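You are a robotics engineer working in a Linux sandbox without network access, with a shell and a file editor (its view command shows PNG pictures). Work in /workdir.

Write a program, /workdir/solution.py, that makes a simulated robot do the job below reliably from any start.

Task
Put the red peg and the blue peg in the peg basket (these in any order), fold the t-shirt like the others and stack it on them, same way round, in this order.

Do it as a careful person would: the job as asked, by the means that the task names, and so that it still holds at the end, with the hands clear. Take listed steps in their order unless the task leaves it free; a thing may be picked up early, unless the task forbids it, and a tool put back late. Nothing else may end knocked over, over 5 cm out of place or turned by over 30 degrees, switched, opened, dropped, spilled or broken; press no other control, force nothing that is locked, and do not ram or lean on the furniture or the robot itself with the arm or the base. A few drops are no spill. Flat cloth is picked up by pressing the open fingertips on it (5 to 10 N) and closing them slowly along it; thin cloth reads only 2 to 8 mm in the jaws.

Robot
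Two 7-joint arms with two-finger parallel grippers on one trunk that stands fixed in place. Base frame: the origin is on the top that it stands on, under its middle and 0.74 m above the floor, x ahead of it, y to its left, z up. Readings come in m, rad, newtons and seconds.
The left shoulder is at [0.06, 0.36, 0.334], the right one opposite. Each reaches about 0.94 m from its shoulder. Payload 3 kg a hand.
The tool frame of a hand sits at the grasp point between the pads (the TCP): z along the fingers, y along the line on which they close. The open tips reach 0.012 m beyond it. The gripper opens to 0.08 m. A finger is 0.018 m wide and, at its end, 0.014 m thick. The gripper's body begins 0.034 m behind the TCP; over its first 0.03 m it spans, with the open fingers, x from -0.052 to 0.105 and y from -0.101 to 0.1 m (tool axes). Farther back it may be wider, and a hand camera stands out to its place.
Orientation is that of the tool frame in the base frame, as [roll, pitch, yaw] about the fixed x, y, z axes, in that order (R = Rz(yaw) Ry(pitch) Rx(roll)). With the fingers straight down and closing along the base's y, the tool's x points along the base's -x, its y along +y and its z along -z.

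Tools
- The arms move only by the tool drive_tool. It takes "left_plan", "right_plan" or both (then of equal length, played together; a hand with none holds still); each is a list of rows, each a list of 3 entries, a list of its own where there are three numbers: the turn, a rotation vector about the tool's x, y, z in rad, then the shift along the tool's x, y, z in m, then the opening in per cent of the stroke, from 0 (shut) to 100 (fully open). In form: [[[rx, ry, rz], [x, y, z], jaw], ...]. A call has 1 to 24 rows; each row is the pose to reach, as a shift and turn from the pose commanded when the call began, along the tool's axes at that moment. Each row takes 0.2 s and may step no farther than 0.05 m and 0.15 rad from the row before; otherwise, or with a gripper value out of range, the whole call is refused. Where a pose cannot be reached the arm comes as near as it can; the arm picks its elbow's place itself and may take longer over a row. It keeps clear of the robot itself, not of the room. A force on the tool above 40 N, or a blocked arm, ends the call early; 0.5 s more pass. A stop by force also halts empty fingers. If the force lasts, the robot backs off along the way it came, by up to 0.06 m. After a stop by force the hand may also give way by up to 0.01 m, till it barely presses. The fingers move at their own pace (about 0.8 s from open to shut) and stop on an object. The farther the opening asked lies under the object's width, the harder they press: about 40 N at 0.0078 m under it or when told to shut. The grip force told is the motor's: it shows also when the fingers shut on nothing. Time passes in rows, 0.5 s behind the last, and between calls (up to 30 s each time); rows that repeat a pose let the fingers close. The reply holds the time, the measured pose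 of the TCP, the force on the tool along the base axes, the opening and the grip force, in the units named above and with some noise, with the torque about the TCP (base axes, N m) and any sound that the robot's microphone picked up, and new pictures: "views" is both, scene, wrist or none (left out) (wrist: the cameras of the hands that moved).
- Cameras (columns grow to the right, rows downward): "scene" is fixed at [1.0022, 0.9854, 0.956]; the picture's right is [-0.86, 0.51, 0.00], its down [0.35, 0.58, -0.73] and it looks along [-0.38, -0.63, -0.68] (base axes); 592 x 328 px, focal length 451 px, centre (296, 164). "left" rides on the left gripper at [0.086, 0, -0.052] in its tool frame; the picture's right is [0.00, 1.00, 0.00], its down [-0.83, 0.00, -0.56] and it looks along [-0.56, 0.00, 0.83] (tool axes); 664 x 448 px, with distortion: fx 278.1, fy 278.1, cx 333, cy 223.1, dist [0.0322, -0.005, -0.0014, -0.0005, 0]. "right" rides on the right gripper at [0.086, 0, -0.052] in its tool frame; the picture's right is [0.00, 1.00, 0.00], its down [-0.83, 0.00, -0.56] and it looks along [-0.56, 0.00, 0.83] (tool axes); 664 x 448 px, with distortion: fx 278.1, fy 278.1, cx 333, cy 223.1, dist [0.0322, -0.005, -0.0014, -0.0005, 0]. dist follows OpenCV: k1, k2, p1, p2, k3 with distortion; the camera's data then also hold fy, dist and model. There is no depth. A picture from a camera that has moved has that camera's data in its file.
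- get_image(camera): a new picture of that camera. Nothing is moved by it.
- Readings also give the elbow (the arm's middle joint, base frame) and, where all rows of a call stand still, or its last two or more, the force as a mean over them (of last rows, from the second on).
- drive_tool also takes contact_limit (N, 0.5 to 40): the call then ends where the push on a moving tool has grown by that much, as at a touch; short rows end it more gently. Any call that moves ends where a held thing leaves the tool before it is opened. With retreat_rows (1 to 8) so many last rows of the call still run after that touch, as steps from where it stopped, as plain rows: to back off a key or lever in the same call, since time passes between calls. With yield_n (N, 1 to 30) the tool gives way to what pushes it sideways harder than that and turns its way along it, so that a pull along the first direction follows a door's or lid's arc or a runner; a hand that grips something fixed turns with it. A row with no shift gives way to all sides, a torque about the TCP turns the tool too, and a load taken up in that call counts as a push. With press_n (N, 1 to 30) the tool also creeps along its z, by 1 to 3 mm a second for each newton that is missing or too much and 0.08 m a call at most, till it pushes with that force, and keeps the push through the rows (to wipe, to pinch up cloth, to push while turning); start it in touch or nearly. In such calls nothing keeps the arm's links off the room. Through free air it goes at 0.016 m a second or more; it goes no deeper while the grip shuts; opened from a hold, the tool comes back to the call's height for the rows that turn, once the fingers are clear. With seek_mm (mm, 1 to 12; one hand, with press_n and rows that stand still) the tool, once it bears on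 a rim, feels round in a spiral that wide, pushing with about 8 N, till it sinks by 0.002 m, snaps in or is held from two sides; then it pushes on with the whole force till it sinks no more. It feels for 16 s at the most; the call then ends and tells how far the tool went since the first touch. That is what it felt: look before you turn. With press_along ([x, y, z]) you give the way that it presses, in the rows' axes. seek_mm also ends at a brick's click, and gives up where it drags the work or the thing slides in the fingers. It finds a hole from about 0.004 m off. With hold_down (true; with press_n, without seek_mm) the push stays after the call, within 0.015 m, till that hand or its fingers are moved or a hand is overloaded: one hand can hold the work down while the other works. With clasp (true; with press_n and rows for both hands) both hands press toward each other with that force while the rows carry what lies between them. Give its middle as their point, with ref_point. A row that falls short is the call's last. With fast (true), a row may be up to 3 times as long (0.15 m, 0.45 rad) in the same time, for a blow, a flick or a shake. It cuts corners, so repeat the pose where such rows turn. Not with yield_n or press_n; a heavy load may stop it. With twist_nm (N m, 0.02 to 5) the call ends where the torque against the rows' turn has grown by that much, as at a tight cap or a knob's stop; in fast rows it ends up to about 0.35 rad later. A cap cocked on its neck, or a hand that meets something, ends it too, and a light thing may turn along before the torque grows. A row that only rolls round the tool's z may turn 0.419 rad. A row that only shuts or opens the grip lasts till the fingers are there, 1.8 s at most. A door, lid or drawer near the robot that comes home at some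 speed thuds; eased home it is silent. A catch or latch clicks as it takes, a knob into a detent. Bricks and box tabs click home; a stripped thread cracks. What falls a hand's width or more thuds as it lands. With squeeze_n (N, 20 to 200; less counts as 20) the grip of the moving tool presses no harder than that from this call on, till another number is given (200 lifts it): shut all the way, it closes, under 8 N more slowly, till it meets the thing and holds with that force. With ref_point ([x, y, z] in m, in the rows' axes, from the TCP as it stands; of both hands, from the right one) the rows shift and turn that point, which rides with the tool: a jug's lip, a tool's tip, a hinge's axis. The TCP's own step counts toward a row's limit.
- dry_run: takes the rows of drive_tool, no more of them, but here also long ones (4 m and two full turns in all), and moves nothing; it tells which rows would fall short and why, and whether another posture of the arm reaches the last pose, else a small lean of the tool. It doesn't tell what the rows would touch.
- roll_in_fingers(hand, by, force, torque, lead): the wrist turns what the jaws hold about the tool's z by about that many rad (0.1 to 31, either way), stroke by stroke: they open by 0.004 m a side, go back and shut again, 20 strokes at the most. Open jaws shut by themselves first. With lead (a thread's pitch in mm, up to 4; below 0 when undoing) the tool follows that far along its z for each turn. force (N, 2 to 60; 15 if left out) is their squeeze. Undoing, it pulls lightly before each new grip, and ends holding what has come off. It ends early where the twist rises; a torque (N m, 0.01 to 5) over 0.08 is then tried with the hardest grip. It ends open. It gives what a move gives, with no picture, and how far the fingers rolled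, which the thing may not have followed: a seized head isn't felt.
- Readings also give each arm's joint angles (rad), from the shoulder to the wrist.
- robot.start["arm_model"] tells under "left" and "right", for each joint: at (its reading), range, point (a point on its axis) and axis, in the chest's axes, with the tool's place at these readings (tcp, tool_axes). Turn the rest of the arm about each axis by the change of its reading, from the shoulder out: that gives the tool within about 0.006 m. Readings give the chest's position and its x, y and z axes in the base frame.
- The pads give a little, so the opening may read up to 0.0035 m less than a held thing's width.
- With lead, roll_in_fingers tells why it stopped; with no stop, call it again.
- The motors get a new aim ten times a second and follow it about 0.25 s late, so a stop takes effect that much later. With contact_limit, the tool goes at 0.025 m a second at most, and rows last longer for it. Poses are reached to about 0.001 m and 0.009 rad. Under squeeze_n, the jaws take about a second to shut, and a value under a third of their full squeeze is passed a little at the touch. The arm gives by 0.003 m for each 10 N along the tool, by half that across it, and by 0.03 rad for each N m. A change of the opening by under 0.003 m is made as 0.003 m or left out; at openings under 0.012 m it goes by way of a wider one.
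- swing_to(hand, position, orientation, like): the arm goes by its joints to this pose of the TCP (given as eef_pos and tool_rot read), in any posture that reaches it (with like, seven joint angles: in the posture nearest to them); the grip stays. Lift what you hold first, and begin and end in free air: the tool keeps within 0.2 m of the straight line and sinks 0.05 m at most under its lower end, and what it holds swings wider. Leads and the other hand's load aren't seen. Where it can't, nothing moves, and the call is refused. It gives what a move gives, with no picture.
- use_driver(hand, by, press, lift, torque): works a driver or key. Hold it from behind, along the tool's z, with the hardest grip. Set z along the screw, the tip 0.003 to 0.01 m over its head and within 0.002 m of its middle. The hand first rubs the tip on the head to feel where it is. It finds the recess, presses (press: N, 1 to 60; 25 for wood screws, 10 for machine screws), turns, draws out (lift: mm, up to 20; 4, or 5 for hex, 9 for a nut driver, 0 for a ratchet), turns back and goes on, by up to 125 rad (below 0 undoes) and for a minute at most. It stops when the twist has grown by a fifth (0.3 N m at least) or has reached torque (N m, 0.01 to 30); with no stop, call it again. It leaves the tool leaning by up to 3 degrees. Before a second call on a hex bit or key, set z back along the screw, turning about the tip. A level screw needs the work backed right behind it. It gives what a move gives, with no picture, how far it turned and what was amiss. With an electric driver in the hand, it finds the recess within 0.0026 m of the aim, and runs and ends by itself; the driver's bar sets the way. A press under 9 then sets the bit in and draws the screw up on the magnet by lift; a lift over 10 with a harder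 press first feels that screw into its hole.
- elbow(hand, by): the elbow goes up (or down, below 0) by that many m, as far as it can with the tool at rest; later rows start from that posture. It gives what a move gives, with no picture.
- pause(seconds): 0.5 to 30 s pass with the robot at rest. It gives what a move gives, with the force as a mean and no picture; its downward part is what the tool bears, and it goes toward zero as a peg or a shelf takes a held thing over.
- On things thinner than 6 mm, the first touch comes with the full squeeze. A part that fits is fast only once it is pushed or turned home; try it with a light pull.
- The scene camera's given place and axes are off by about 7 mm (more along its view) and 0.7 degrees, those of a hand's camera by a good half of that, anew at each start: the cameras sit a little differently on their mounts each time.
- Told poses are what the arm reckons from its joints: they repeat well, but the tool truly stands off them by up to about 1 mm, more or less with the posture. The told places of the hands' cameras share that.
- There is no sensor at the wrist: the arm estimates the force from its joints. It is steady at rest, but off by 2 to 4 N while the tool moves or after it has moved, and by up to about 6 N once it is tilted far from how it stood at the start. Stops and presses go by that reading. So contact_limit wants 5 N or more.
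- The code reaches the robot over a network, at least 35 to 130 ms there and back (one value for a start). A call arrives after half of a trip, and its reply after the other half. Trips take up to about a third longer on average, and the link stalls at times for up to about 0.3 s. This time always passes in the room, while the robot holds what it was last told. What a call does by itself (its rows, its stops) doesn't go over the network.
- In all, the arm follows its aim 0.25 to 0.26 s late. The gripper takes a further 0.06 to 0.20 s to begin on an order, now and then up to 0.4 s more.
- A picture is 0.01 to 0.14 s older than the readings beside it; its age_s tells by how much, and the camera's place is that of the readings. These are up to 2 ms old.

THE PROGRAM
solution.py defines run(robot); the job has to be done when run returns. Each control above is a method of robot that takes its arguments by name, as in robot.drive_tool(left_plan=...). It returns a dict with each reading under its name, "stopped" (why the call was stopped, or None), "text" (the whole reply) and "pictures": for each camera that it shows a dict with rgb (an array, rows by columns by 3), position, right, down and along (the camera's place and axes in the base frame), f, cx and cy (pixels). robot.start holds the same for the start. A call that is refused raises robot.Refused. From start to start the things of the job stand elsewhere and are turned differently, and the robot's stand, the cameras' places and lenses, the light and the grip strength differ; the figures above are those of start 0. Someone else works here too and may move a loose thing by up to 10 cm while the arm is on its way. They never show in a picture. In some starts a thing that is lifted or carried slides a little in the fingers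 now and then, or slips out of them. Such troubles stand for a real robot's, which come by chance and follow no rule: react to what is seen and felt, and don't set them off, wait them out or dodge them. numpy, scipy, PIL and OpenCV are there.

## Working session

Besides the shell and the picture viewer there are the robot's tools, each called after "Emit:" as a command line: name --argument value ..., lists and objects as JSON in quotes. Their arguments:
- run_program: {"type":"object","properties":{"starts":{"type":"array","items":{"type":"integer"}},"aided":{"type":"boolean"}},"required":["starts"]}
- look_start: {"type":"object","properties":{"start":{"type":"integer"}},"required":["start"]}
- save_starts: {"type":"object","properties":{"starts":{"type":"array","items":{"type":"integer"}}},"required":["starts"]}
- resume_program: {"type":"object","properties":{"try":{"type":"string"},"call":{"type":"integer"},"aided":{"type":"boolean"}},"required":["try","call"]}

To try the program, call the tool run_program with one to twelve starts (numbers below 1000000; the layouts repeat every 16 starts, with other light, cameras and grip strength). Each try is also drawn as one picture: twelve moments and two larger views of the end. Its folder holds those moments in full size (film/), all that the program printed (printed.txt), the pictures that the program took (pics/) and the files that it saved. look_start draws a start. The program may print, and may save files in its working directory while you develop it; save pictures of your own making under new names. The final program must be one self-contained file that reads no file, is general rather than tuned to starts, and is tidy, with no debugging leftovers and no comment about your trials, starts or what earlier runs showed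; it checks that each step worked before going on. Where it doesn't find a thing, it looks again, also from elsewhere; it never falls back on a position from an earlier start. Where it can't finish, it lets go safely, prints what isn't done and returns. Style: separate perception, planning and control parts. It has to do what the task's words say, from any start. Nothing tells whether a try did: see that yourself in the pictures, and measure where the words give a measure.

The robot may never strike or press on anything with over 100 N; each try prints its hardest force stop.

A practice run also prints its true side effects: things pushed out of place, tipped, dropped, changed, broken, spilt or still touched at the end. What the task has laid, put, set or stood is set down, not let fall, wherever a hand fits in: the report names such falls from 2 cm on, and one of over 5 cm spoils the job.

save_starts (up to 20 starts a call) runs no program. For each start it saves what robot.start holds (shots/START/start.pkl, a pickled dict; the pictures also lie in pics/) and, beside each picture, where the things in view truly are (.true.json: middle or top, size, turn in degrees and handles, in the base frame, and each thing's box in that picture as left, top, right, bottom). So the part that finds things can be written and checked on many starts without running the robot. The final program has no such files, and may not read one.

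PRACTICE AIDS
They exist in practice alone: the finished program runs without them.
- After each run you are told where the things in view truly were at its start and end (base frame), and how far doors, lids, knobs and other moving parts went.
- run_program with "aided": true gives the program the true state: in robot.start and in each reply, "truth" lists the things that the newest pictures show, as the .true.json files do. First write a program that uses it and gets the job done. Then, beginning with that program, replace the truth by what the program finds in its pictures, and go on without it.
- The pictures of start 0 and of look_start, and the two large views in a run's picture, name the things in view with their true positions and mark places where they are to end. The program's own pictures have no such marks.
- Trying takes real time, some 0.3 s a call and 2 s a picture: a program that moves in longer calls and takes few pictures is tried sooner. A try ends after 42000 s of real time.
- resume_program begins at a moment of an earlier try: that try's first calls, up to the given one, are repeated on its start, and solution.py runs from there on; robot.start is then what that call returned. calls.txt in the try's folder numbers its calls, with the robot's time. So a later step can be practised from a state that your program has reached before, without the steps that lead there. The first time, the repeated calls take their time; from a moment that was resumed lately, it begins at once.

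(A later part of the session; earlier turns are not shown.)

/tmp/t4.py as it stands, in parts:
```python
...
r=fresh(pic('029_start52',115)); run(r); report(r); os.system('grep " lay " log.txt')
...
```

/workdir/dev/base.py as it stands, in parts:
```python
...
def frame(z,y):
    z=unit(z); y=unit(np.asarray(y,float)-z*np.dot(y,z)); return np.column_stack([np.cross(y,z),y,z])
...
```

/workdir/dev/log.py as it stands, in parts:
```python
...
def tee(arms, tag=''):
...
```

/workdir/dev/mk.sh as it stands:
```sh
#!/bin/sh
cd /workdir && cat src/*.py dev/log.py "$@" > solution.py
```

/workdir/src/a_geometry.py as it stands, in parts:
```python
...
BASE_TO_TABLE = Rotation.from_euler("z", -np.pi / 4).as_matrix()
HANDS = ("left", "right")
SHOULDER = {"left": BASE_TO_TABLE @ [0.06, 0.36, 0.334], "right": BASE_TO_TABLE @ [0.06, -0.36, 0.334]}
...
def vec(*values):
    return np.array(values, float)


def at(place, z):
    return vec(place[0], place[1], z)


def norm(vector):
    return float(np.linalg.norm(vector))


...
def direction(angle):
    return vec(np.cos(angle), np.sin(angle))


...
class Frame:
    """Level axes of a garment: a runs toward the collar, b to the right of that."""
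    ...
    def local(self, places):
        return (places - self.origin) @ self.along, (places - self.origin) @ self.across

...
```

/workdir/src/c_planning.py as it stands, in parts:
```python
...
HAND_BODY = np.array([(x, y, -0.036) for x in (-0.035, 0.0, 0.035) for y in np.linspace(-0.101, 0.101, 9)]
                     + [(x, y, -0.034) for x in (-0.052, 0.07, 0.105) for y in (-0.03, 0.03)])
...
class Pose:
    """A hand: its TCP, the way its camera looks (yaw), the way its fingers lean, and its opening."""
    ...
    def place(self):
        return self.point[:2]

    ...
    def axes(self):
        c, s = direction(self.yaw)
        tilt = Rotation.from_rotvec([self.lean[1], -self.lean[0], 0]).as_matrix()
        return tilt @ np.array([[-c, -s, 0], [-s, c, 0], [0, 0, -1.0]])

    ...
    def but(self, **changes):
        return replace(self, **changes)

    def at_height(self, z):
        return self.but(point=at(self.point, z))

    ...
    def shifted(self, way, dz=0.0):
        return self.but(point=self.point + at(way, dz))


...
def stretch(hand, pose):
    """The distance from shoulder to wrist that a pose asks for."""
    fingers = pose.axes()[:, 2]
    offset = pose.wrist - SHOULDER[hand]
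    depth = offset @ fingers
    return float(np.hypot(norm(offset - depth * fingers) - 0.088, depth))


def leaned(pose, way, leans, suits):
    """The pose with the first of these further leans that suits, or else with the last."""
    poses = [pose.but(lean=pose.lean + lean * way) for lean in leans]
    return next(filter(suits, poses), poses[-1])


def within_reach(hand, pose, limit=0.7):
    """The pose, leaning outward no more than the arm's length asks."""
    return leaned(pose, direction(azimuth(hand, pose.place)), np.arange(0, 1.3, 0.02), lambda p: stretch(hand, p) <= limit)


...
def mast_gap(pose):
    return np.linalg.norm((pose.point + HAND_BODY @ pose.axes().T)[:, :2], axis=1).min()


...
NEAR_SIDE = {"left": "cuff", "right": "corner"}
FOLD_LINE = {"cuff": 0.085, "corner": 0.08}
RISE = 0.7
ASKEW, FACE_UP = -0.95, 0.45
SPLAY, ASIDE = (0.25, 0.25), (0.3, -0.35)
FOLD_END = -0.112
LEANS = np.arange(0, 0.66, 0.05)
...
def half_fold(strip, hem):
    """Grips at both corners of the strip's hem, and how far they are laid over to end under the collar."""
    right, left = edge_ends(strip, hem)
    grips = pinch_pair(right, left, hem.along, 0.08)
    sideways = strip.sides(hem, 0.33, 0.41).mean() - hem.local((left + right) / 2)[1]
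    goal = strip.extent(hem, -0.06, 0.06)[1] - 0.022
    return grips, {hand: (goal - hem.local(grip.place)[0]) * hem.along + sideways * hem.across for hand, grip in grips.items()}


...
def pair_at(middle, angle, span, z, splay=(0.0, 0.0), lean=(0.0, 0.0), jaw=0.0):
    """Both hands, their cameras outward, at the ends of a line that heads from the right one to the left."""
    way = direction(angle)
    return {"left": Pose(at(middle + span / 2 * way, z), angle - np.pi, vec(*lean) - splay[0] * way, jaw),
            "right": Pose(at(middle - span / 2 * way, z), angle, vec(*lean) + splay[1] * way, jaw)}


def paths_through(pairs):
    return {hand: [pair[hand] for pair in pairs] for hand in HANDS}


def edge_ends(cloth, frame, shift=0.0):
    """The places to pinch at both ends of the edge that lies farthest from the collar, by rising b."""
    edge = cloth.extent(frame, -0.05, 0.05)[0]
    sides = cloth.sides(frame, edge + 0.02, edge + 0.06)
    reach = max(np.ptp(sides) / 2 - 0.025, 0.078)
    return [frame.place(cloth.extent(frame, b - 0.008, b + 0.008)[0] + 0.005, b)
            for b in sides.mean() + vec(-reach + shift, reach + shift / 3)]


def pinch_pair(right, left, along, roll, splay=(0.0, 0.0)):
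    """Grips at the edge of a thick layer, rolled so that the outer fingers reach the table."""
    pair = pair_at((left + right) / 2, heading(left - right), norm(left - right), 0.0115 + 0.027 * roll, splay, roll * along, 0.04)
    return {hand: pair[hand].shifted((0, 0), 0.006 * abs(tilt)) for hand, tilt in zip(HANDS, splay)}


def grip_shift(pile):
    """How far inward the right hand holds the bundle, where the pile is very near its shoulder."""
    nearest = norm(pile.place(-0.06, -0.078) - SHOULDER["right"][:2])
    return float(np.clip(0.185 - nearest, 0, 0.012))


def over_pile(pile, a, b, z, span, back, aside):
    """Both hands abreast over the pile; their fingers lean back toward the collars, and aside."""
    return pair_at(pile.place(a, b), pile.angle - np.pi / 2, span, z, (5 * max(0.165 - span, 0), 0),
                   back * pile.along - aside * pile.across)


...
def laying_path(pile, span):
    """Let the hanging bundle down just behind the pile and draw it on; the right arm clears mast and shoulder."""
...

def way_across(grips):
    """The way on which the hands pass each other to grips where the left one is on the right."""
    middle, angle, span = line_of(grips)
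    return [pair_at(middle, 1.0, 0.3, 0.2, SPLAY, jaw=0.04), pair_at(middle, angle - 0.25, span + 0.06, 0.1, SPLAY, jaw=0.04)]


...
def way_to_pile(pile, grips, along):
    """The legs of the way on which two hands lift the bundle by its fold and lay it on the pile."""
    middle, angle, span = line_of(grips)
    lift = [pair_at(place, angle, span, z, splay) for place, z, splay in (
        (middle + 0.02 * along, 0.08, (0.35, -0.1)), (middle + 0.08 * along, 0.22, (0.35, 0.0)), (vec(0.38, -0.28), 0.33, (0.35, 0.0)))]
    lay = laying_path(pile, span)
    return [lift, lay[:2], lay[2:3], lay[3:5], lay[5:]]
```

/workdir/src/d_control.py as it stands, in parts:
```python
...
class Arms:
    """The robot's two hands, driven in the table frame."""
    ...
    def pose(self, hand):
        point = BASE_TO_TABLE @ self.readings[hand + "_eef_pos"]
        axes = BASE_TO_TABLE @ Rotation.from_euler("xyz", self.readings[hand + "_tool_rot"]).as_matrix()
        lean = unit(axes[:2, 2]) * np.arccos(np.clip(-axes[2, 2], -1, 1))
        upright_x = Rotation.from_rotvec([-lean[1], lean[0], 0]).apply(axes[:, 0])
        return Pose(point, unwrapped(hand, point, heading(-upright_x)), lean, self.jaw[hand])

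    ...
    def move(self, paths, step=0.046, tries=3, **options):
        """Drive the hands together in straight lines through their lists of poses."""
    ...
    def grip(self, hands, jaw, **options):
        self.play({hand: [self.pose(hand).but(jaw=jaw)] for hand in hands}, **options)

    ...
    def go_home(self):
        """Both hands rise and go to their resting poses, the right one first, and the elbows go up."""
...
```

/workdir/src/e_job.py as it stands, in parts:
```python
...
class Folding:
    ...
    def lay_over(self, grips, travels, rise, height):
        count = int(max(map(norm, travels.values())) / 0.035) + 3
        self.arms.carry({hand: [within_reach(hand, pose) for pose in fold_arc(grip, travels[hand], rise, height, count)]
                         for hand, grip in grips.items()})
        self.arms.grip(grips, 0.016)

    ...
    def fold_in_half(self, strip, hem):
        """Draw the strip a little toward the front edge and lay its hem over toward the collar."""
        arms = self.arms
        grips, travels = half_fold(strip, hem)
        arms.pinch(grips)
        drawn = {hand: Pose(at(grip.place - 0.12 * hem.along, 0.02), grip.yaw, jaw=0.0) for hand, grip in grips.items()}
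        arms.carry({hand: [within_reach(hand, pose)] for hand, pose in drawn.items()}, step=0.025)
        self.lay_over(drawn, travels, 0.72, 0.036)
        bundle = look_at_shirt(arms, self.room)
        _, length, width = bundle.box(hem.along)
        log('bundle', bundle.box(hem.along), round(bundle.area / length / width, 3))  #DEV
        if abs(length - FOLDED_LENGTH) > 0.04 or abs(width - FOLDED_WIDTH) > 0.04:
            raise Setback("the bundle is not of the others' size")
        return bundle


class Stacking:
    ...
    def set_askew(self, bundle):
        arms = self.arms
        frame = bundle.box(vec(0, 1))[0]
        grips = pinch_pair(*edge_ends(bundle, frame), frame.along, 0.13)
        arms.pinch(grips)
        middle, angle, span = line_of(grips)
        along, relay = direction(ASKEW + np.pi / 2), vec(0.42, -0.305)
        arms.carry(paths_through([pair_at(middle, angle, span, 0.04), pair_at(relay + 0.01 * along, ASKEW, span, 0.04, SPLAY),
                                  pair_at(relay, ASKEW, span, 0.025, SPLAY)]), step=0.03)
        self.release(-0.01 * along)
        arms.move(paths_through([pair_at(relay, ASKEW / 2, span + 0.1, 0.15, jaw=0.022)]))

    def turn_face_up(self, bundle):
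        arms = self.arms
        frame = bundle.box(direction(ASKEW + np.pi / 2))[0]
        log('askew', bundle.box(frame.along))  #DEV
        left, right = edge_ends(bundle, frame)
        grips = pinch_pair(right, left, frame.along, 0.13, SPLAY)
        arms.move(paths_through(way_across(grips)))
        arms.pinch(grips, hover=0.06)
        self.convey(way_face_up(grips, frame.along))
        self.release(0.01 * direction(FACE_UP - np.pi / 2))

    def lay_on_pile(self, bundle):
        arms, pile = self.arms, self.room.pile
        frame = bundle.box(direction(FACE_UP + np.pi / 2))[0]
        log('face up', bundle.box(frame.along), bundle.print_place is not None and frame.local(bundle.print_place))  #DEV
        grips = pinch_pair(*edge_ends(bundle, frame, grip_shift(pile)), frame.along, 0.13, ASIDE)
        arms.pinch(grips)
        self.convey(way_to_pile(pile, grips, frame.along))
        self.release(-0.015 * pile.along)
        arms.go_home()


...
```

View /workdir/view/a.png

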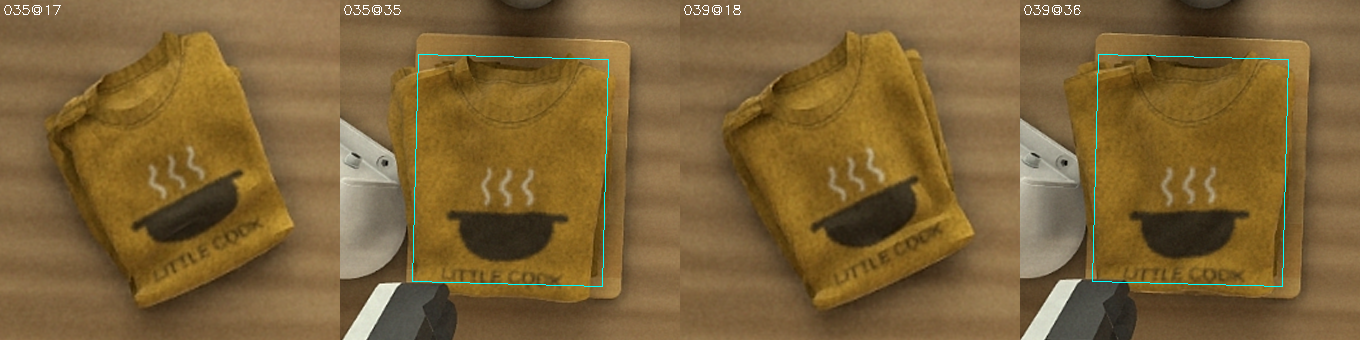

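```bash
cd /workdir && cat /tmp/t4.py | head -40; cat dev/km.py; cat dev/r4.py; cat > /tmp/t5.py <<'E'
exec(open('/workdir/dev/lib.py').read())
P=[(.114,-.274,82),(.105,-.274,104),(.093,-.249,84),(.038,-.259,63),(.061,-.272,90),(.087,-.279,85),(.089,-.249,98),(.068,-.245,65),(.099,-.279,91),(.104,-.245,97),(-.002,-.243,88),(.12,-.269,67),(.084,-.262,84),(.126,-.254,72),(.103,-.270,104),(.018,-.255,104)]
for i,(u,v,d) in enumerate(P):
    pile=Frame(vec(u,v),np.radians(d)); b=1.4*grip_shift(pile)
    pairs=laying_path(pile,0.156); r=pairs[1]['right']; back=r.lean@pile.along; aside=-r.lean@pile.across; rear=pile.local(r.place)[0]
    need=[]
    for pair in pairs[1:]:
        a=pile.local(pair['right'].place)[0]; z=pair['right'].point[2]
        need.append(next((round(x,2) for x in np.arange(-0.3,1.0,0.02) if stretch('right',over_pile(pile,a,b,z,0.156,back,x)['right'])>0.238),9))
    print(i,'rear %.3f back %.1f aside %.2f'%(rear,back,aside),[float(x) for x in need], 'mast %.3f'%mast_gap(r))
E
python3 /tmp/t5.py
```

```text
exec(open('/workdir/dev/km.py').read())
r=fresh(pic('029_start52',115)); run(r); report(r); os.system('grep " lay " log.txt')
for sp in (SPLAY,ASIDE):
    g=pinch_pair(vec(0.4,-0.4),vec(0.556,-0.4),vec(0,1),0.13,sp)
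    print([round((p.point+HAND_BODY@p.axes().T)[:,2].min(),3) for p in g.values()],[round(p.point[2],4) for p in g.values()],norm(g['left'].wrist-g['right'].wrist))
# kinematic mock with canned pictures
import sys,re,os,glob,traceback; sys.path.insert(0,'/workdir/dev'); from kin import *; import kin
from vis import load
os.makedirs('/tmp/mock',exist_ok=True); os.chdir('/tmp/mock'); open('log.txt','w').close()
exec(open('/workdir/solution.py').read())
def pic(run,n):
    calls=[int(l.split()[0]) for l in open(f'/workdir/runs/{run}/log.txt') if 'get_image' in l]
    n=[x for x in sorted(int(os.path.basename(f)[:3]) for f in glob.glob(f'/workdir/runs/{run}/pics/*.png')) if x][calls.index(n)]
    p=load(sorted(glob.glob(f'/workdir/runs/{run}/pics/{n:03d}_left.png'))[0]); return {k:(np.array(v) if isinstance(v,list) else v) for k,v in p.items()}
def lefts(run): return [int(os.path.basename(x)[:3]) for x in sorted(glob.glob(f'/workdir/runs/{run}/pics/*left.png'))]
class R(kin.Robot):
    seq=[]
    def get_image(s,camera):
        if camera!='left': return s.sync()
        return dict(s.sync(),pictures={'left':s.seq.pop(0) if len(s.seq)>1 else s.seq[0]})
def fresh(*pics):
    r=R({}); r.seq=list(pics)
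    for h in HANDS:
        a=r.arm[h]; pose=HOMES[h][0]; a.q=a.ik(np.array(HOMES[h][1]),BASE_TO_TABLE.T@pose.point,BASE_TO_TABLE.T@pose.axes(),{},100)
    r.start.update(r.sync()); r.start['pictures']={'left':pics[0]}; open('log.txt','w').close(); return r
def report(r):
    for h in HANDS:
        Q=np.array([t[1] for t in r.trace if t[0]==h]); E=[t[2] for t in r.trace if t[0]==h]
        print(h,'min',Q.min(0).round(2),'max',Q.max(0).round(2),'err %.3f'%max(E))
    r.trace.clear()
def notes(): os.system('grep "^#" log.txt | cut -c1-200')
def gaps(arms):
    out = []
    for h in HANDS:
        p = arms.pose(h); pts = [SHOULDER[h][:2], (BASE_TO_TABLE @ arms.readings[h + '_elbow'])[:2], (p.point - 0.21 * p.axes()[:, 2])[:2]]
        arm = min(norm(a + (b - a) * t) for a, b in zip(pts, pts[1:]) for t in np.linspace(0, 1, 20))
        out.append((round(arm, 2), round(np.linalg.norm((p.point + HAND_BODY @ p.axes().T)[:, :2], axis=1).min(), 3)))
    return out
def qs(arms): return '/'.join(','.join(f"{arms.readings[h + '_joint angles'][k]:.1f}" for k in (1, 2)) for h in HANDS) + ('SHORT' if 'short' in arms.readings['text'] else '')
def run(robot):
    arms = Arms(robot); arms.go_home()
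    for m, turn in (((0.40, -0.32), 0.13), ((0.42, -0.33), 0.3), ((0.385, -0.3), 0.05)):
        relay = vec(*m); along = direction(ASKEW + np.pi / 2 + turn); angle = ASKEW + np.pi + turn; notes = []
        grips = pair_at(relay, angle, 0.156, 0.024, SPLAY, 0.13 * along)
        try:
            arms.move(paths_through(way_across(grips) + [pair_at(relay, angle, 0.156, 0.06, SPLAY), grips])); notes.append(qs(arms))
            way = way_face_up(grips, along)
            for leg in (way[:3], way[3:5], way[5:]):
                arms.move(paths_through(leg), step=0.032); notes.append(qs(arms))
        except Setback as s: notes.append('FAIL ' + str(s)[:70])
        print(m, ' '.join(notes)); arms.go_home()
    for sp, span in (((0.32, -0.45), 0.156), ((0.32, -0.55), 0.156), ((0.32, -0.5), 0.146)):
        grips = pair_at(vec(0.507, -0.382), FACE_UP, span, 0.03, sp, 0.13 * direction(FACE_UP + np.pi / 2))
        try: arms.move({h: [grips[h].at_height(0.14), grips[h]] for h in HANDS}); print(sp, span, qs(arms), [round(norm(arms.pose(h).point - grips[h].point), 4) for h in HANDS])
        except Setback as s: print(sp, span, 'FAIL', str(s)[:70])
        arms.go_home()
    for u, v, deg in ((-.002,-.243,88),(.038,-.259,63),(.018,-.255,104),(.131,-.261,81),(.105,-.274,104),(.061,-.272,90),(.068,-.245,65),(.104,-.245,97),(.12,-.269,67)):
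        pile = Frame(vec(u, v), np.radians(deg)); span = 0.156 - grip_shift(pile) * 2 / 3; along = direction(FACE_UP + np.pi / 2)
        grips = pair_at(vec(0.507, -0.382), FACE_UP, span, 0.024, ASIDE, 0.13 * along)
        worst = [9, 9, 9, 9]; notes = []
        try:
            arms.move({h: [grips[h].at_height(0.14), grips[h]] for h in HANDS}); notes.append(qs(arms))
            for leg in way_to_pile(pile, grips, along):
                arms.move(paths_through(leg), step=0.032); notes.append(qs(arms))
                worst = np.minimum(worst, np.ravel(gaps(arms)))
            arms.move({h: [arms.pose(h).shifted(-0.015 * pile.along, 0.05)] for h in HANDS})
        except Setback as s: notes.append('FAIL ' + str(s)[:70])
        print(u, v, deg, 'mast', np.array(worst).tolist(), ' '.join(notes).replace(', ', ','))
        arms.go_home()
0 rear 0.135 back 0.4 aside 0.40 [-0.06, 0.14, 0.28, 0.36, 0.38, 0.34, 0.26] mast 0.076
1 rear 0.135 back 0.4 aside 0.28 [0.02, 0.22, 0.28, 0.28, 0.22, 0.1, -0.16] mast 0.075
2 rear 0.135 back 0.6 aside 0.52 [0.18, 0.36, 0.46, 0.5, 0.48, 0.4, 0.26] mast 0.060
3 rear 0.135 back 0.2 aside 0.76 [-0.3, 0.06, 0.46, 0.68, 0.78, 0.82, 0.8] mast 0.074
4 rear 0.135 back 0.4 aside 0.58 [0.16, 0.4, 0.52, 0.56, 0.56, 0.48, 0.36] mast 0.059
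5 rear 0.135 back 0.4 aside 0.46 [0.06, 0.28, 0.4, 0.46, 0.46, 0.42, 0.3] mast 0.064
6 rear 0.135 back 0.6 aside 0.40 [0.18, 0.36, 0.4, 0.38, 0.32, 0.2, -0.04] mast 0.060
7 rear 0.135 back 0.2 aside 0.76 [-0.3, -0.1, 0.34, 0.58, 0.72, 0.78, 0.76] mast 0.056
8 rear 0.135 back 0.4 aside 0.40 [0.02, 0.24, 0.34, 0.38, 0.36, 0.3, 0.14] mast 0.069
9 rear 0.135 back 0.6 aside 0.34 [0.1, 0.28, 0.34, 0.34, 0.28, 0.14, -0.08] mast 0.060
10 rear 0.115 back 0.6 aside 0.76 [0.62, 0.82, 0.86, 0.86, 0.8, 0.68, 0.54] mast 0.057
11 rear 0.135 back 0.4 aside 0.52 [-0.24, 0.0, 0.26, 0.42, 0.5, 0.52, 0.48] mast 0.090
12 rear 0.135 back 0.5 aside 0.52 [0.14, 0.34, 0.46, 0.52, 0.5, 0.44, 0.32] mast 0.058
13 rear 0.135 back 0.4 aside 0.46 [-0.24, -0.02, 0.22, 0.36, 0.44, 0.46, 0.4] mast 0.076
14 rear 0.135 back 0.5 aside 0.28 [0.06, 0.26, 0.3, 0.28, 0.2, 0.04, -0.28] mast 0.078
15 rear 0.135 back 0.5 aside 0.64 [0.34, 0.58, 0.64, 0.62, 0.56, 0.44, 0.22] mast 0.056
```

```bash
cd /workdir && cp -r src src_v039 && python3 - <<'E'
p='src/c_planning.py'; s=open(p).read()
a=s.index('def over_pile'); b=s.index('def way_across')
s=s[:a]+'''def over_pile(pile, a, b, z, span, back):
    """Both hands abreast over the pile, leaning back toward the collars; the right arm gets room to bend."""
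    pair = pair_at(pile.place(a, b), pile.angle - np.pi / 2, span, z, (0.3, -0.25), back * pile.along)
    right = leaned(pair["right"], -pile.across, np.arange(0, 0.56, 0.02), lambda pose: stretch("right", pose) > 0.228)
    return dict(pair, right=right)


def wrists_apart(pile, pair):
    """The left hand leans away from its shoulder and from the right hand, lest its elbow swing round."""
    left, right = pair["left"], pair["right"]
    if left.point[2] > 0.13:
        left = left.but(lean=left.lean @ pile.across * pile.across)
        left = leaned(left, pile.along, LEANS, lambda pose: stretch("left", pose) > 0.4)
        left = left.shifted(0.04 * (right.lean - left.lean) @ pile.along * pile.along)
    return dict(pair, left=leaned(left, -pile.across, LEANS, lambda pose: norm(pose.wrist - right.wrist) > 0.22))


def laying_path(pile, span):
    """Let the hanging bundle down just behind the pile and draw it on; the right arm clears mast and shoulder."""
    shift = grip_shift(pile)

    def path(rear, back):
        stations = [(rear, 2.5 * shift, 0.33), *np.linspace((rear, 2.5 * shift, 0.27), (FOLD_END, 1.2 * shift, 0.073), 6)]
        return [over_pile(pile, *station, span, back) for station in stations]

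    def cost(choice):
        rights = [pair["right"] for pair in path(*choice)]
        cramped = 4 * max(0.055 - min(map(mast_gap, rights)), 0) + max(0.228 - min(stretch("right", pose) for pose in rights), 0)
        return 20 * cramped - 15 * choice[0] + abs(choice[1] - 0.45) + lean_aside(pile, rights)

    best = min(itertools.product((0.135, 0.125, 0.115), np.arange(0.2, 0.61, 0.1)), key=cost)
    log('lay', np.round(best, 3), round(min(stretch("right", pair["right"]) for pair in path(*best)), 3), [round(float(lean_aside(pile, [pair["right"]])), 2) for pair in path(*best)])  #DEV
    return [wrists_apart(pile, pair) for pair in [over_pile(pile, 0.08, shift + 0.07, 0.34, span, 0.3 * best[1])] + path(*best)]


def lean_aside(pile, poses):
    return max(-pose.lean @ pile.across for pose in poses)


def pile_grips(pile, bundle, frame):
    """Grips at the fold of the face-up bundle, leaning as they will have to over the pile."""
    tilt = lean_aside(pile, [pair["right"] for pair in laying_path(pile, 2 * FOLD_REACH)]) + 0.1
    return pinch_pair(*edge_ends(bundle, frame, FOLD_REACH, grip_shift(pile)), frame.along, 0.13, (0.32, -min(tilt, 0.55)))


'''+s[b:]
s=s.replace('''def edge_ends(cloth, frame, shift=0.0):''','''def edge_ends(cloth, frame, reach, shift=0.0):''')
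s=s.replace('''    reach = max(np.ptp(sides) / 2 - 0.025, 0.078)
''','')
s=s.replace('''    right, left = edge_ends(strip, hem)
    grips = pinch_pair(right, left, hem.along, 0.08)
''','''    right, left = edge_ends(strip, hem, HEM_REACH)
    grips = pinch_pair(right, left, hem.along, 0.08, (0.33, 0.33))
''')
s=s.replace('SPLAY, ASIDE = (0.25, 0.25), (0.3, -0.35)','SPLAY = (0.25, 0.25)\nHEM_REACH, FOLD_REACH = 0.058, 0.074')
s=s.replace('FOLD_LINE = {"cuff": 0.085, "corner": 0.08}','FOLD_LINE = {"cuff": 0.085, "corner": 0.069}')
s=s.replace('''(middle + 0.02 * along, 0.08, (0.35, -0.1)), (middle + 0.08 * along, 0.22, (0.35, 0.0)), (vec(0.38, -0.28), 0.33, (0.35, 0.0)))]''',
 '''(middle + 0.02 * along, 0.08, (0.35, -0.2)), (middle + 0.08 * along, 0.22, (0.35, -0.1)), (vec(0.38, -0.28), 0.33, (0.35, -0.1)))]''')
open(p,'w').write(s)
p='src/e_job.py'; s=open(p).read()
s=s.replace("pinch_pair(*edge_ends(bundle, frame), frame.along, 0.13)","pinch_pair(*edge_ends(bundle, frame, FOLD_REACH), frame.along, 0.13, SPLAY)")
s=s.replace("pair_at(middle, angle, span, 0.04), pair_at(relay + 0.01","pair_at(middle, angle, span, 0.04, SPLAY), pair_at(relay + 0.01")
s=s.replace("left, right = edge_ends(bundle, frame)","left, right = edge_ends(bundle, frame, FOLD_REACH)")
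s=s.replace("pinch_pair(*edge_ends(bundle, frame, grip_shift(pile)), frame.along, 0.13, ASIDE)","pile_grips(pile, bundle, frame)")
s=s.replace("""drawn = {hand: Pose(at(grip.place - 0.12 * hem.along, 0.02), grip.yaw, jaw=0.0) for hand, grip in grips.items()}""",
"""drawn = {hand: Pose(at(grip.place - 0.12 * hem.along, 0.024), grip.yaw, grip.lean - 0.08 * hem.along, 0.0) for hand, grip in grips.items()}""")
open(p,'w').write(s)
E
cat > /tmp/t5.py <<'E'
exec(open('/workdir/dev/lib.py').read())
def log(*a): print(*a,end=' ')
P=[(.114,-.274,82),(.105,-.274,104),(.093,-.249,84),(.038,-.259,63),(.061,-.272,90),(.087,-.279,85),(.089,-.249,98),(.068,-.245,65),(.099,-.279,91),(.104,-.245,97),(-.002,-.243,88),(.12,-.269,67),(.084,-.262,84),(.126,-.254,72),(.103,-.270,104),(.018,-.255,104)]
for i,(u,v,d) in enumerate(P):
    pile=Frame(vec(u,v),np.radians(d)); t=time.time(); print(i,end=' ')
    pairs=laying_path(pile,0.148)
    print('L',[round(float(-p['left'].lean@pile.across),2) for p in pairs],'mast %.3f %.3f'%(min(mast_gap(p['right']) for p in pairs),min(mast_gap(p['left']) for p in pairs)),'sh %.3f'%grip_shift(pile),round(time.time()-t,2))
E
python3 /tmp/t5.py
```

```text
0 lay [0.135 0.4  ] 0.228 [0.25, 0.25, 0.25, 0.29, 0.31, 0.29, 0.25] L [0.65, 0.65, 0.65, 0.65, 0.6, 0.6, 0.7, 0.65] mast 0.071 0.230 sh 0.000 0.03
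1 lay [0.135 0.4  ] 0.236 [0.25, 0.25, 0.25, 0.25, 0.25, 0.25, 0.25] L [0.6, 0.65, 0.65, 0.65, 0.65, 0.6, 0.65, 0.65] mast 0.076 0.160 sh 0.000 0.02
2 lay [0.125 0.6  ] 0.23 [0.25, 0.29, 0.39, 0.43, 0.41, 0.33, 0.25] L [0.65, 0.6, 0.7, 0.75, 0.7, 0.5, 0.75, 0.65] mast 0.058 0.194 sh 0.000 0.04
3 lay [0.135 0.4  ] 0.229 [0.25, 0.25, 0.51, 0.69, 0.77, 0.77, 0.73] L [0.65, 0.55, 0.6, 0.8, 0.95, 0.95, 0.95, 0.95] mast 0.071 0.232 sh 0.012 0.07
4 lay [0.135 0.4  ] 0.228 [0.25, 0.33, 0.45, 0.49, 0.49, 0.41, 0.29] L [0.65, 0.65, 0.75, 0.9, 0.85, 0.8, 0.85, 0.7] mast 0.058 0.150 sh 0.000 0.04
5 lay [0.135 0.4  ] 0.228 [0.25, 0.25, 0.33, 0.39, 0.41, 0.35, 0.25] L [0.65, 0.65, 0.65, 0.7, 0.75, 0.7, 0.75, 0.65] mast 0.060 0.194 sh 0.000 0.03
6 lay [0.135 0.6  ] 0.229 [0.25, 0.29, 0.33, 0.33, 0.25, 0.25, 0.25] L [0.65, 0.65, 0.7, 0.75, 0.7, 0.5, 0.65, 0.65] mast 0.061 0.153 sh 0.000 0.03
7 lay [0.135 0.5  ] 0.228 [0.25, 0.29, 0.55, 0.69, 0.75, 0.75, 0.67] L [0.65, 0.6, 0.65, 0.9, 0.95, 0.95, 0.95, 0.95] mast 0.054 0.219 sh 0.000 0.06
8 lay [0.135 0.4  ] 0.229 [0.25, 0.25, 0.27, 0.31, 0.31, 0.25, 0.25] L [0.65, 0.65, 0.65, 0.65, 0.65, 0.6, 0.65, 0.65] mast 0.068 0.184 sh 0.000 0.03
9 lay [0.135 0.6  ] 0.23 [0.25, 0.25, 0.27, 0.27, 0.25, 0.25, 0.25] L [0.65, 0.65, 0.65, 0.7, 0.65, 0.5, 0.65, 0.65] mast 0.059 0.174 sh 0.000 0.02
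10 lay [0.115 0.5  ] 0.228 [0.33, 0.57, 0.69, 0.73, 0.71, 0.65, 0.53] L [0.65, 0.7, 0.95, 0.95, 0.95, 0.95, 0.95, 0.95] mast 0.055 0.125 sh 0.012 0.07
11 lay [0.135 0.4  ] 0.23 [0.25, 0.25, 0.25, 0.35, 0.43, 0.45, 0.41] L [0.65, 0.6, 0.65, 0.6, 0.65, 0.7, 0.9, 0.85] mast 0.075 0.268 sh 0.000 0.04
12 lay [0.135 0.6  ] 0.228 [0.25, 0.33, 0.43, 0.45, 0.43, 0.35, 0.25] L [0.65, 0.6, 0.75, 0.8, 0.7, 0.55, 0.8, 0.65] mast 0.059 0.188 sh 0.000 0.04
13 lay [0.135 0.4  ] 0.229 [0.25, 0.25, 0.25, 0.29, 0.37, 0.39, 0.35] L [0.65, 0.65, 0.65, 0.65, 0.6, 0.65, 0.8, 0.75] mast 0.067 0.257 sh 0.000 0.03
14 lay [0.135 0.4  ] 0.233 [0.25, 0.25, 0.25, 0.25, 0.25, 0.25, 0.25] L [0.6, 0.65, 0.65, 0.65, 0.65, 0.6, 0.65, 0.65] mast 0.071 0.157 sh 0.000 0.02
15 lay [0.135 0.6  ] 0.228 [0.27, 0.47, 0.51, 0.51, 0.43, 0.27, 0.25] L [0.6, 0.7, 0.95, 0.95, 0.95, 0.7, 0.7, 0.65] mast 0.056 0.100 sh 0.012 0.04
```

```bash
cd /workdir && python3 - <<'E'
p='src/c_planning.py'; s=open(p).read()
a=s.index('def over_pile'); b=s.index('def laying_path')
s=s[:a]+'''def over_pile(pile, a, b, z, span, back):
    """Both hands abreast over the pile; they lean back toward the collars, and aside to give the right arm room."""
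    pair = pair_at(pile.place(a, b), pile.angle - np.pi / 2, span, z, (5 * max(0.165 - span, 0), 0), back * pile.along)
    right = leaned(pair["right"], -pile.across, np.arange(0.14, 0.79, 0.02), lambda pose: stretch("right", pose) > 0.228)
    return {"left": pair["left"].but(lean=pair["left"].lean + right.lean - pair["right"].lean), "right": right}


def wrists_apart(pile, pair):
    """The left hand leans away from its shoulder and from the right hand, lest its elbow swing round."""
    left, right = pair["left"], pair["right"]
    left = left.but(lean=0.5 * left.lean @ pile.across * pile.across)
    left = leaned(left, pile.along, LEANS, lambda pose: stretch("left", pose) > 0.4)
    left = left.shifted(0.04 * (right.lean - left.lean) @ pile.along * pile.along)
    return dict(pair, left=leaned(left, -pile.across, LEANS, lambda pose: norm(pose.wrist - right.wrist) > 0.22))


'''+s[b:]
s=s.replace('''    return [wrists_apart(pile, pair) for pair in [over_pile(pile, 0.08, shift + 0.07, 0.34, span, 0.3 * best[1])] + path(*best)]
''','''    pairs = [over_pile(pile, 0.08, shift + 0.07, 0.34, span, 0.3 * best[1])] + path(*best)
    return [wrists_apart(pile, pair) for pair in pairs[:-2]] + pairs[-2:]
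''')
s=s.replace('0.058, 0.074','0.058, 0.078')
open(p,'w').write(s)
E
sed -i 's/0.148/0.156-grip_shift(pile)*2\/3/' /tmp/t5.py; python3 /tmp/t5.py
cat > dev/r4.py <<'E'
def gaps(arms):
    out = []
    for h in HANDS:
        p = arms.pose(h); pts = [SHOULDER[h][:2], (BASE_TO_TABLE @ arms.readings[h + '_elbow'])[:2], (p.point - 0.21 * p.axes()[:, 2])[:2]]
        arm = min(norm(a + (b - a) * t) for a, b in zip(pts, pts[1:]) for t in np.linspace(0, 1, 20))
        out.append((round(arm, 2), round(np.linalg.norm((p.point + HAND_BODY @ p.axes().T)[:, :2], axis=1).min(), 3)))
    return out
def qs(arms): return '/'.join(','.join(f"{arms.readings[h + '_joint angles'][k]:.1f}" for k in (1, 2)) for h in HANDS) + ('SHORT' if 'short' in arms.readings['text'] else '')
def run(robot):
    arms = Arms(robot); arms.go_home()
    for span, sp in ((0.116, 0.33), (0.1, 0.36), (0.088, 0.38)):
        notes = []
        try:
            for v, z in ((-0.44, 0.14), (-0.44, 0.03), (-0.56, 0.03), (-0.34, 0.18), (-0.11, 0.045)):
                g = {h: within_reach(h, p) for h, p in pair_at(vec(0.45, v), 0, span, z, (sp, sp)).items()}
                arms.move(paths_through([g])); notes.append(qs(arms) + ' %.4f' % max(norm(arms.pose(h).point - g[h].point) for h in HANDS))
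        except Setback as s: notes.append('FAIL ' + str(s)[:70])
        print(span, ' '.join(notes)); arms.go_home()
    for u, v, deg in ((-.002,-.243,88),(.038,-.259,63),(.018,-.255,104),(.131,-.261,81),(.105,-.274,104),(.061,-.272,90),(.068,-.245,65),(.104,-.245,97),(.12,-.269,67)):
        pile = Frame(vec(u, v), np.radians(deg)); span = 0.156 - grip_shift(pile) * 2 / 3; along = direction(FACE_UP + np.pi / 2)
        tilt = min(0.55, lean_aside(pile, [pair["right"] for pair in laying_path(pile, 2 * FOLD_REACH)]) + 0.1)
        grips = pair_at(vec(0.507, -0.382), FACE_UP, span, 0.024, (0.32, -tilt), 0.13 * along)
        worst = [9, 9, 9, 9]; notes = []
        try:
            arms.move({h: [grips[h].at_height(0.14), grips[h]] for h in HANDS}); notes.append(qs(arms))
            for leg in way_to_pile(pile, grips, along):
                arms.move(paths_through(leg), step=0.032); notes.append(qs(arms))
                worst = np.minimum(worst, np.ravel(gaps(arms)))
            arms.move({h: [arms.pose(h).shifted(-0.015 * pile.along, 0.05)] for h in HANDS})
        except Setback as s: notes.append('FAIL ' + str(s)[:70])
        print(u, v, deg, 'mast', np.array(worst).tolist(), ' '.join(notes).replace(', ', ','))
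        arms.go_home()
E
sh dev/mk.sh dev/r4.py
```

```text
0 lay [0.135 0.4  ] 0.23 [0.14, 0.14, 0.24, 0.32, 0.34, 0.3, 0.2] L [0.49, 0.49, 0.49, 0.59, 0.63, 0.59, 0.34, 0.25] mast 0.063 0.223 sh 0.000 0.04
1 lay [0.135 0.4  ] 0.23 [0.14, 0.18, 0.24, 0.24, 0.18, 0.14, 0.14] L [0.49, 0.49, 0.51, 0.59, 0.59, 0.41, 0.19, 0.19] mast 0.076 0.135 sh 0.000 0.03
2 lay [0.115 0.5  ] 0.23 [0.14, 0.26, 0.38, 0.44, 0.44, 0.38, 0.28] L [0.49, 0.44, 0.6, 0.71, 0.74, 0.59, 0.42, 0.32] mast 0.055 0.187 sh 0.000 0.05
3 lay [0.135 0.4  ] 0.229 [0.14, 0.22, 0.52, 0.68, 0.76, 0.78, 0.74] L [0.51, 0.46, 0.6, 0.85, 1.03, 1.07, 0.86, 0.82] mast 0.068 0.228 sh 0.012 0.08
4 lay [0.135 0.4  ] 0.229 [0.14, 0.34, 0.46, 0.52, 0.5, 0.44, 0.3] L [0.49, 0.49, 0.69, 0.85, 0.88, 0.77, 0.48, 0.34] mast 0.058 0.138 sh 0.000 0.06
5 lay [0.135 0.4  ] 0.228 [0.14, 0.22, 0.36, 0.42, 0.42, 0.36, 0.24] L [0.49, 0.49, 0.58, 0.7, 0.68, 0.68, 0.4, 0.28] mast 0.058 0.186 sh 0.000 0.05
6 lay [0.135 0.6  ] 0.23 [0.14, 0.3, 0.36, 0.34, 0.28, 0.14, 0.14] L [0.49, 0.49, 0.67, 0.75, 0.64, 0.41, 0.19, 0.19] mast 0.061 0.136 sh 0.000 0.04
7 lay [0.135 0.6  ] 0.228 [0.22, 0.44, 0.66, 0.76, 0.78, 0.76, 0.66] L [0.44, 0.43, 0.74, 0.9, 0.85, 0.86, 0.8, 0.7] mast 0.060 0.212 sh 0.000 0.08
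8 lay [0.135 0.5  ] 0.228 [0.14, 0.22, 0.3, 0.32, 0.3, 0.2, 0.14] L [0.49, 0.44, 0.58, 0.62, 0.58, 0.47, 0.25, 0.19] mast 0.076 0.171 sh 0.000 0.04
9 lay [0.135 0.6  ] 0.229 [0.14, 0.24, 0.28, 0.28, 0.22, 0.14, 0.14] L [0.49, 0.49, 0.59, 0.66, 0.61, 0.43, 0.19, 0.19] mast 0.058 0.156 sh 0.000 0.03
10 lay [0.115 0.5  ] 0.228 [0.32, 0.56, 0.68, 0.72, 0.72, 0.66, 0.54] L [0.51, 0.7, 0.97, 1.03, 1.05, 1.0, 0.74, 0.62] mast 0.055 0.122 sh 0.012 0.09
11 lay [0.135 0.4  ] 0.228 [0.14, 0.14, 0.2, 0.36, 0.44, 0.46, 0.42] L [0.49, 0.44, 0.49, 0.52, 0.6, 0.69, 0.51, 0.46] mast 0.067 0.264 sh 0.000 0.05
12 lay [0.135 0.6  ] 0.228 [0.16, 0.34, 0.44, 0.48, 0.44, 0.36, 0.2] L [0.49, 0.45, 0.69, 0.74, 0.71, 0.49, 0.4, 0.24] mast 0.056 0.181 sh 0.000 0.05
13 lay [0.135 0.4  ] 0.229 [0.14, 0.14, 0.16, 0.32, 0.4, 0.4, 0.36] L [0.49, 0.49, 0.49, 0.5, 0.63, 0.62, 0.44, 0.4] mast 0.060 0.252 sh 0.000 0.04
14 lay [0.135 0.5  ] 0.229 [0.14, 0.2, 0.24, 0.22, 0.14, 0.14, 0.14] L [0.49, 0.49, 0.57, 0.59, 0.53, 0.34, 0.19, 0.19] mast 0.079 0.134 sh 0.000 0.03
15 lay [0.135 0.6  ] 0.229 [0.26, 0.48, 0.52, 0.5, 0.42, 0.28, 0.14] L [0.51, 0.67, 0.93, 0.95, 0.89, 0.65, 0.36, 0.23] mast 0.055 0.088 sh 0.012 0.06
```

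Emit:
resume_program --try "010_start10" --call 7

```text
start 10: the program ran to its end; ended at 290 s after 108 calls; force stops 0; side effects: none; picture: runs/040_start10/film.png
truly, at the start (base frame, m): red peg middle [0.763, 0.289, 0.018], turned 29.0 degrees; peg basket top [0.708, 0.425, 0.015], turned -146.0 degrees; blue peg middle [0.813, 0.323, 0.018], turned 38.0 degrees; yellow t-shirt middle [0.446, 0.119, 0.035], its own corners (two of the hem, then the upper outer ends) [[0.5, 0.059, 0.002], [0.434, 0.1, 0.001], [0.504, 0.201, 0.001], [0.438, 0.025, 0.003]], the middle of its top edge [0.419, 0.221, 0.002], 17% lying open; peg basket middle [0.708, 0.425, 0.033], turned -146.0 degrees
truly, at the end (base frame, m): red peg middle [0.763, 0.289, 0.018], turned 29.0 degrees; peg basket top [0.708, 0.425, 0.015], turned -146.0 degrees; blue peg middle [0.813, 0.323, 0.018], turned 38.0 degrees; yellow t-shirt middle [0.521, 0.681, 0.034], its own corners (two of the hem, then the upper outer ends) [[0.563, 0.746, 0.002], [0.538, 0.69, 0.031], [0.459, 0.706, 0.001], [0.588, 0.682, 0.005]], the middle of its top edge [0.432, 0.657, 0.002], 15% lying open
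truly, parts that move: second window handle turns from 0 (shut) to 90 (open) degrees: 0 at the start, 0 to 0 on the way, 0 at the end
0.116 0.8,0.5/0.4,0.2 0.0021 1.0,0.4/0.7,0.1 0.0013 1.3,0.4/0.8,0.2 0.0016 0.4,0.6/0.3,0.1 0.0021 0.3,0.5/0.7,-0.1 0.0020
0.1 0.8,0.5/0.4,0.2 0.0030 1.0,0.4/0.7,0.1 0.0013 1.3,0.4/0.8,0.2 0.0013 0.4,0.5/0.3,0.1 0.0010 0.3,0.5/0.7,-0.2 0.0017
0.088 0.8,0.5/0.4,0.2 0.0008 1.0,0.4/0.7,0.2 0.0011 1.3,0.4/0.8,0.3 0.0012 0.4,0.6/0.3,0.1 0.0013 0.3,0.5/0.7,-0.2 0.0022
-0.002 -0.243 88 mast [9, 9, 9, 9] FAIL a hand fell short of its goal
0.038 -0.259 63 mast [9, 9, 9, 9] FAIL stopped in row 2 (left hand): the arm was blocked (arm near the other 
0.018 -0.255 104 mast [9, 9, 9, 9] FAIL stopped in row 2 (left hand): the arm was blocked (arm near the other 
0.131 -0.261 81 mast [0.2, 0.235, 0.21, 0.069] 0.9,0.6/1.0,0.3 -0.4,1.1/-0.0,0.5 -0.7,1.0/-0.8,0.5 -0.5,1.2/-0.7,0.5 -0.3,1.8/-0.5,0.4 FAIL stopped in row 3 (left hand): the arm was blocked (arm near the other 
0.105 -0.274 104 mast [0.21, 0.136, 0.23, 0.075] 0.9,0.5/1.0,0.2 -0.3,0.8/-0.0,0.4 -0.7,0.8/-1.0,0.3 -0.4,1.0/-0.9,0.3 -0.0,1.2/-0.6,0.2 0.8,0.6/0.1,0.0
0.061 -0.272 90 mast [0.3, 0.138, 0.22, 0.057] 1.4,1.1/1.2,0.3 1.0,1.9/-0.0,0.5 1.1,2.0/-1.2,0.4 1.2,1.7/-0.9,0.5 1.3,1.4/-0.5,0.4 1.2,1.1/-0.1,0.2
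0.068 -0.245 65 mast [0.32, 0.213, 0.21, 0.059] 1.4,1.1/1.2,0.4 1.1,1.9/-0.0,0.8 1.1,2.0/-1.1,0.6 1.2,1.7/-0.8,0.7 1.3,1.5/-0.4,0.6 1.5,1.1/0.1,0.3
0.104 -0.245 97 mast [0.21, 0.158, 0.22, 0.058] 0.9,0.5/1.1,0.5 -0.3,0.9/-0.0,0.9 -0.7,0.8/-1.0,0.5 -0.4,1.0/-0.9,0.6 0.0,1.2/-0.6,0.6 1.0,0.9/0.1,0.5
0.12 -0.269 67 mast [0.35, 0.264, 0.18, 0.067] 1.2,1.0/1.2,0.5 0.8,1.9/-0.1,1.2 0.9,2.0/-1.0,0.8 0.9,1.8/-1.0,0.9 1.0,1.5/-0.7,0.9 1.2,1.0/-0.0,1.0
```

```bash
cd /workdir && python3 - <<'E'
p='src/c_planning.py'; s=open(p).read()
a=s.index('def pile_grips'); b=s.index('def way_across')
s=s[:a]+s[b:]
s=s.replace('SPLAY = (0.25, 0.25)\nHEM_REACH, FOLD_REACH = 0.058, 0.078','SPLAY, ASIDE = (0.25, 0.25), (0.3, -0.35)\nHEM_REACH, FOLD_REACH = 0.052, 0.078')
s=s.replace('''(middle + 0.02 * along, 0.08, (0.35, -0.2)), (middle + 0.08 * along, 0.22, (0.35, -0.1)), (vec(0.38, -0.28), 0.33, (0.35, -0.1)))]''',
'''(middle + 0.02 * along, 0.08, (0.35, -0.1)), (middle + 0.08 * along, 0.22, (0.35, 0.0)), (vec(0.38, -0.28), 0.33, (0.35, 0.0)))]''')
s=s.replace("(0.33, 0.33))","(0.35, 0.35))")
open(p,'w').write(s)
p='src/e_job.py'; s=open(p).read()
s=s.replace("pile_grips(pile, bundle, frame)","pinch_pair(*edge_ends(bundle, frame, FOLD_REACH, grip_shift(pile)), frame.along, 0.13, ASIDE)")
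s=s.replace("""        self.lay_over(drawn, travels, 0.72, 0.036)
""","""        tee(arms, 'drawn')  #DEV
        self.lay_over(drawn, travels, 0.72, 0.036)
        tee(arms, 'halved')  #DEV
""")
open(p,'w').write(s)
E
cat > dev/r4.py <<'E'
def gaps(arms):
    out = []
    for h in HANDS:
        p = arms.pose(h); pts = [SHOULDER[h][:2], (BASE_TO_TABLE @ arms.readings[h + '_elbow'])[:2], (p.point - 0.21 * p.axes()[:, 2])[:2]]
        arm = min(norm(a + (b - a) * t) for a, b in zip(pts, pts[1:]) for t in np.linspace(0, 1, 20))
        out.append((round(arm, 2), round(np.linalg.norm((p.point + HAND_BODY @ p.axes().T)[:, :2], axis=1).min(), 3)))
    return out
def qs(arms): return '/'.join(','.join(f"{arms.readings[h + '_joint angles'][k]:.1f}" for k in (1, 2)) for h in HANDS) + ('SHORT' if 'short' in arms.readings['text'] else '')
def run(robot):
    arms = Arms(robot); arms.go_home()
    for u, v, deg in ((.131,-.261,81),(-.002,-.243,88),(.038,-.259,63),(.018,-.255,104),(.105,-.274,104),(.061,-.272,90),(.068,-.245,65),(.104,-.245,97),(.12,-.269,67),(.093,-.249,84),(.126,-.254,72)):
        pile = Frame(vec(u, v), np.radians(deg)); span = 0.156 - grip_shift(pile) * 2 / 3; along = direction(FACE_UP + np.pi / 2)
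        grips = pair_at(vec(0.507, -0.382), FACE_UP, span, 0.024, ASIDE, 0.13 * along)
        worst = [9, 9, 9, 9]; notes = []
        try:
            arms.move({h: [grips[h].at_height(0.14), grips[h]] for h in HANDS}); notes.append(qs(arms))
            for leg in way_to_pile(pile, grips, along):
                arms.move(paths_through(leg), step=0.027); notes.append(qs(arms))
                worst = np.minimum(worst, np.ravel(gaps(arms)))
            arms.move({h: [arms.pose(h).shifted(-0.015 * pile.along, 0.05)] for h in HANDS})
        except Setback as s: notes.append('FAIL ' + str(s)[:70])
        print(u, v, deg, 'mast', np.array(worst).tolist(), ' '.join(notes).replace(', ', ','))
        arms.go_home()
E
sh dev/mk.sh dev/r4.py
```

```text
(no output)
```

Emit:
resume_program --try "010_start10" --call 7

```text
start 10: the program ran to its end; ended at 310 s after 111 calls; force stops 0; side effects: none; picture: runs/041_start10/film.png
truly, at the start (base frame, m): red peg middle [0.763, 0.289, 0.018], turned 29.0 degrees; peg basket top [0.708, 0.425, 0.015], turned -146.0 degrees; blue peg middle [0.813, 0.323, 0.018], turned 38.0 degrees; yellow t-shirt middle [0.446, 0.119, 0.035], its own corners (two of the hem, then the upper outer ends) [[0.5, 0.059, 0.002], [0.434, 0.1, 0.001], [0.504, 0.201, 0.001], [0.438, 0.025, 0.003]], the middle of its top edge [0.419, 0.221, 0.002], 17% lying open; peg basket middle [0.708, 0.425, 0.033], turned -146.0 degrees
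truly, at the end (base frame, m): red peg middle [0.763, 0.289, 0.018], turned 29.0 degrees; peg basket top [0.708, 0.425, 0.015], turned -146.0 degrees; blue peg middle [0.813, 0.323, 0.018], turned 38.0 degrees; yellow t-shirt middle [0.521, 0.681, 0.034], its own corners (two of the hem, then the upper outer ends) [[0.563, 0.746, 0.002], [0.538, 0.69, 0.031], [0.459, 0.706, 0.001], [0.588, 0.682, 0.005]], the middle of its top edge [0.432, 0.657, 0.002], 15% lying open
truly, parts that move: second window handle turns from 0 (shut) to 90 (open) degrees: 0 at the start, 0 to 0 on the way, 0 at the end
0.131 -0.261 81 mast [0.22, 0.236, 0.21, 0.069] 0.9,0.5/1.0,0.2 -0.3,0.9/-0.1,0.4 -0.6,0.9/-0.8,0.5 -0.4,1.1/-0.7,0.5 0.2,1.3/-0.5,0.4 0.9,0.7/-0.0,0.2
-0.002 -0.243 88 mast [0.18, 0.122, 0.22, 0.055] 0.9,0.6/1.0,0.4 -0.4,1.1/-0.1,0.7 -0.7,0.9/-1.2,0.4 -0.2,1.2/-0.8,0.5 0.4,1.2/-0.5,0.5 0.9,0.6/-0.0,0.3
0.038 -0.259 63 mast [0.21, 0.229, 0.2, 0.067] 0.9,0.5/1.1,0.4 -0.3,0.9/-0.1,0.8 -0.5,1.0/-1.1,0.7 -0.2,1.1/-1.0,0.8 0.6,1.0/-0.5,0.7 1.2,0.6/0.0,0.5
0.018 -0.255 104 mast [0.2, 0.088, 0.21, 0.056] 0.9,0.5/1.1,0.6 -0.3,0.9/-0.1,1.1 -0.7,0.8/-1.2,0.5 -0.4,1.0/-0.9,0.7 0.1,1.1/-0.6,0.7 0.9,0.8/0.0,0.5
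0.105 -0.274 104 mast [0.2, 0.135, 0.23, 0.076] 0.9,0.5/1.0,0.2 -0.3,0.9/-0.1,0.5 -0.7,0.9/-1.0,0.3 -0.4,1.1/-0.9,0.4 -0.0,1.4/-0.6,0.3 0.8,0.6/0.1,0.1
0.061 -0.272 90 mast [0.2, 0.138, 0.22, 0.058] 0.8,0.4/1.0,0.3 -0.3,0.8/-0.1,0.6 -0.7,0.8/-1.2,0.4 -0.3,0.9/-0.9,0.5 0.2,1.0/-0.6,0.5 0.9,0.6/-0.1,0.3
0.068 -0.245 65 mast [0.22, 0.213, 0.21, 0.059] 0.8,0.4/1.1,0.5 -0.2,0.7/-0.1,0.9 -0.5,0.8/-1.1,0.6 -0.1,0.9/-0.8,0.7 0.3,0.9/-0.4,0.6 1.2,0.5/0.1,0.4
0.104 -0.245 97 mast [0.21, 0.157, 0.23, 0.058] 0.9,0.5/1.0,0.4 -0.3,0.8/-0.1,0.7 -0.7,0.8/-1.0,0.4 -0.4,1.0/-0.8,0.5 0.0,1.2/-0.5,0.5 1.0,0.9/0.1,0.3
0.12 -0.269 67 mast [0.23, 0.264, 0.19, 0.067] 0.9,0.5/1.1,0.4 -0.3,0.8/-0.1,0.8 -0.5,0.9/-0.9,0.7 -0.2,1.0/-0.8,0.8 0.3,1.1/-0.6,0.7 1.0,0.6/-0.0,0.6
0.093 -0.249 84 mast [0.21, 0.187, 0.22, 0.055] 0.8,0.4/1.1,0.5 -0.3,0.8/-0.1,0.9 -0.6,0.8/-1.1,0.5 -0.3,0.9/-0.9,0.7 0.1,1.0/-0.6,0.7 1.0,0.8/-0.0,0.5
0.126 -0.254 72 mast [0.24, 0.252, 0.17, 0.06] 0.9,0.5/1.1,0.6 -0.3,0.8/-0.2,1.1 -0.5,0.8/-1.0,0.8 -0.3,1.0/-0.9,0.9 0.2,1.1/-0.7,0.9 0.9,0.6/-0.0,1.0
```

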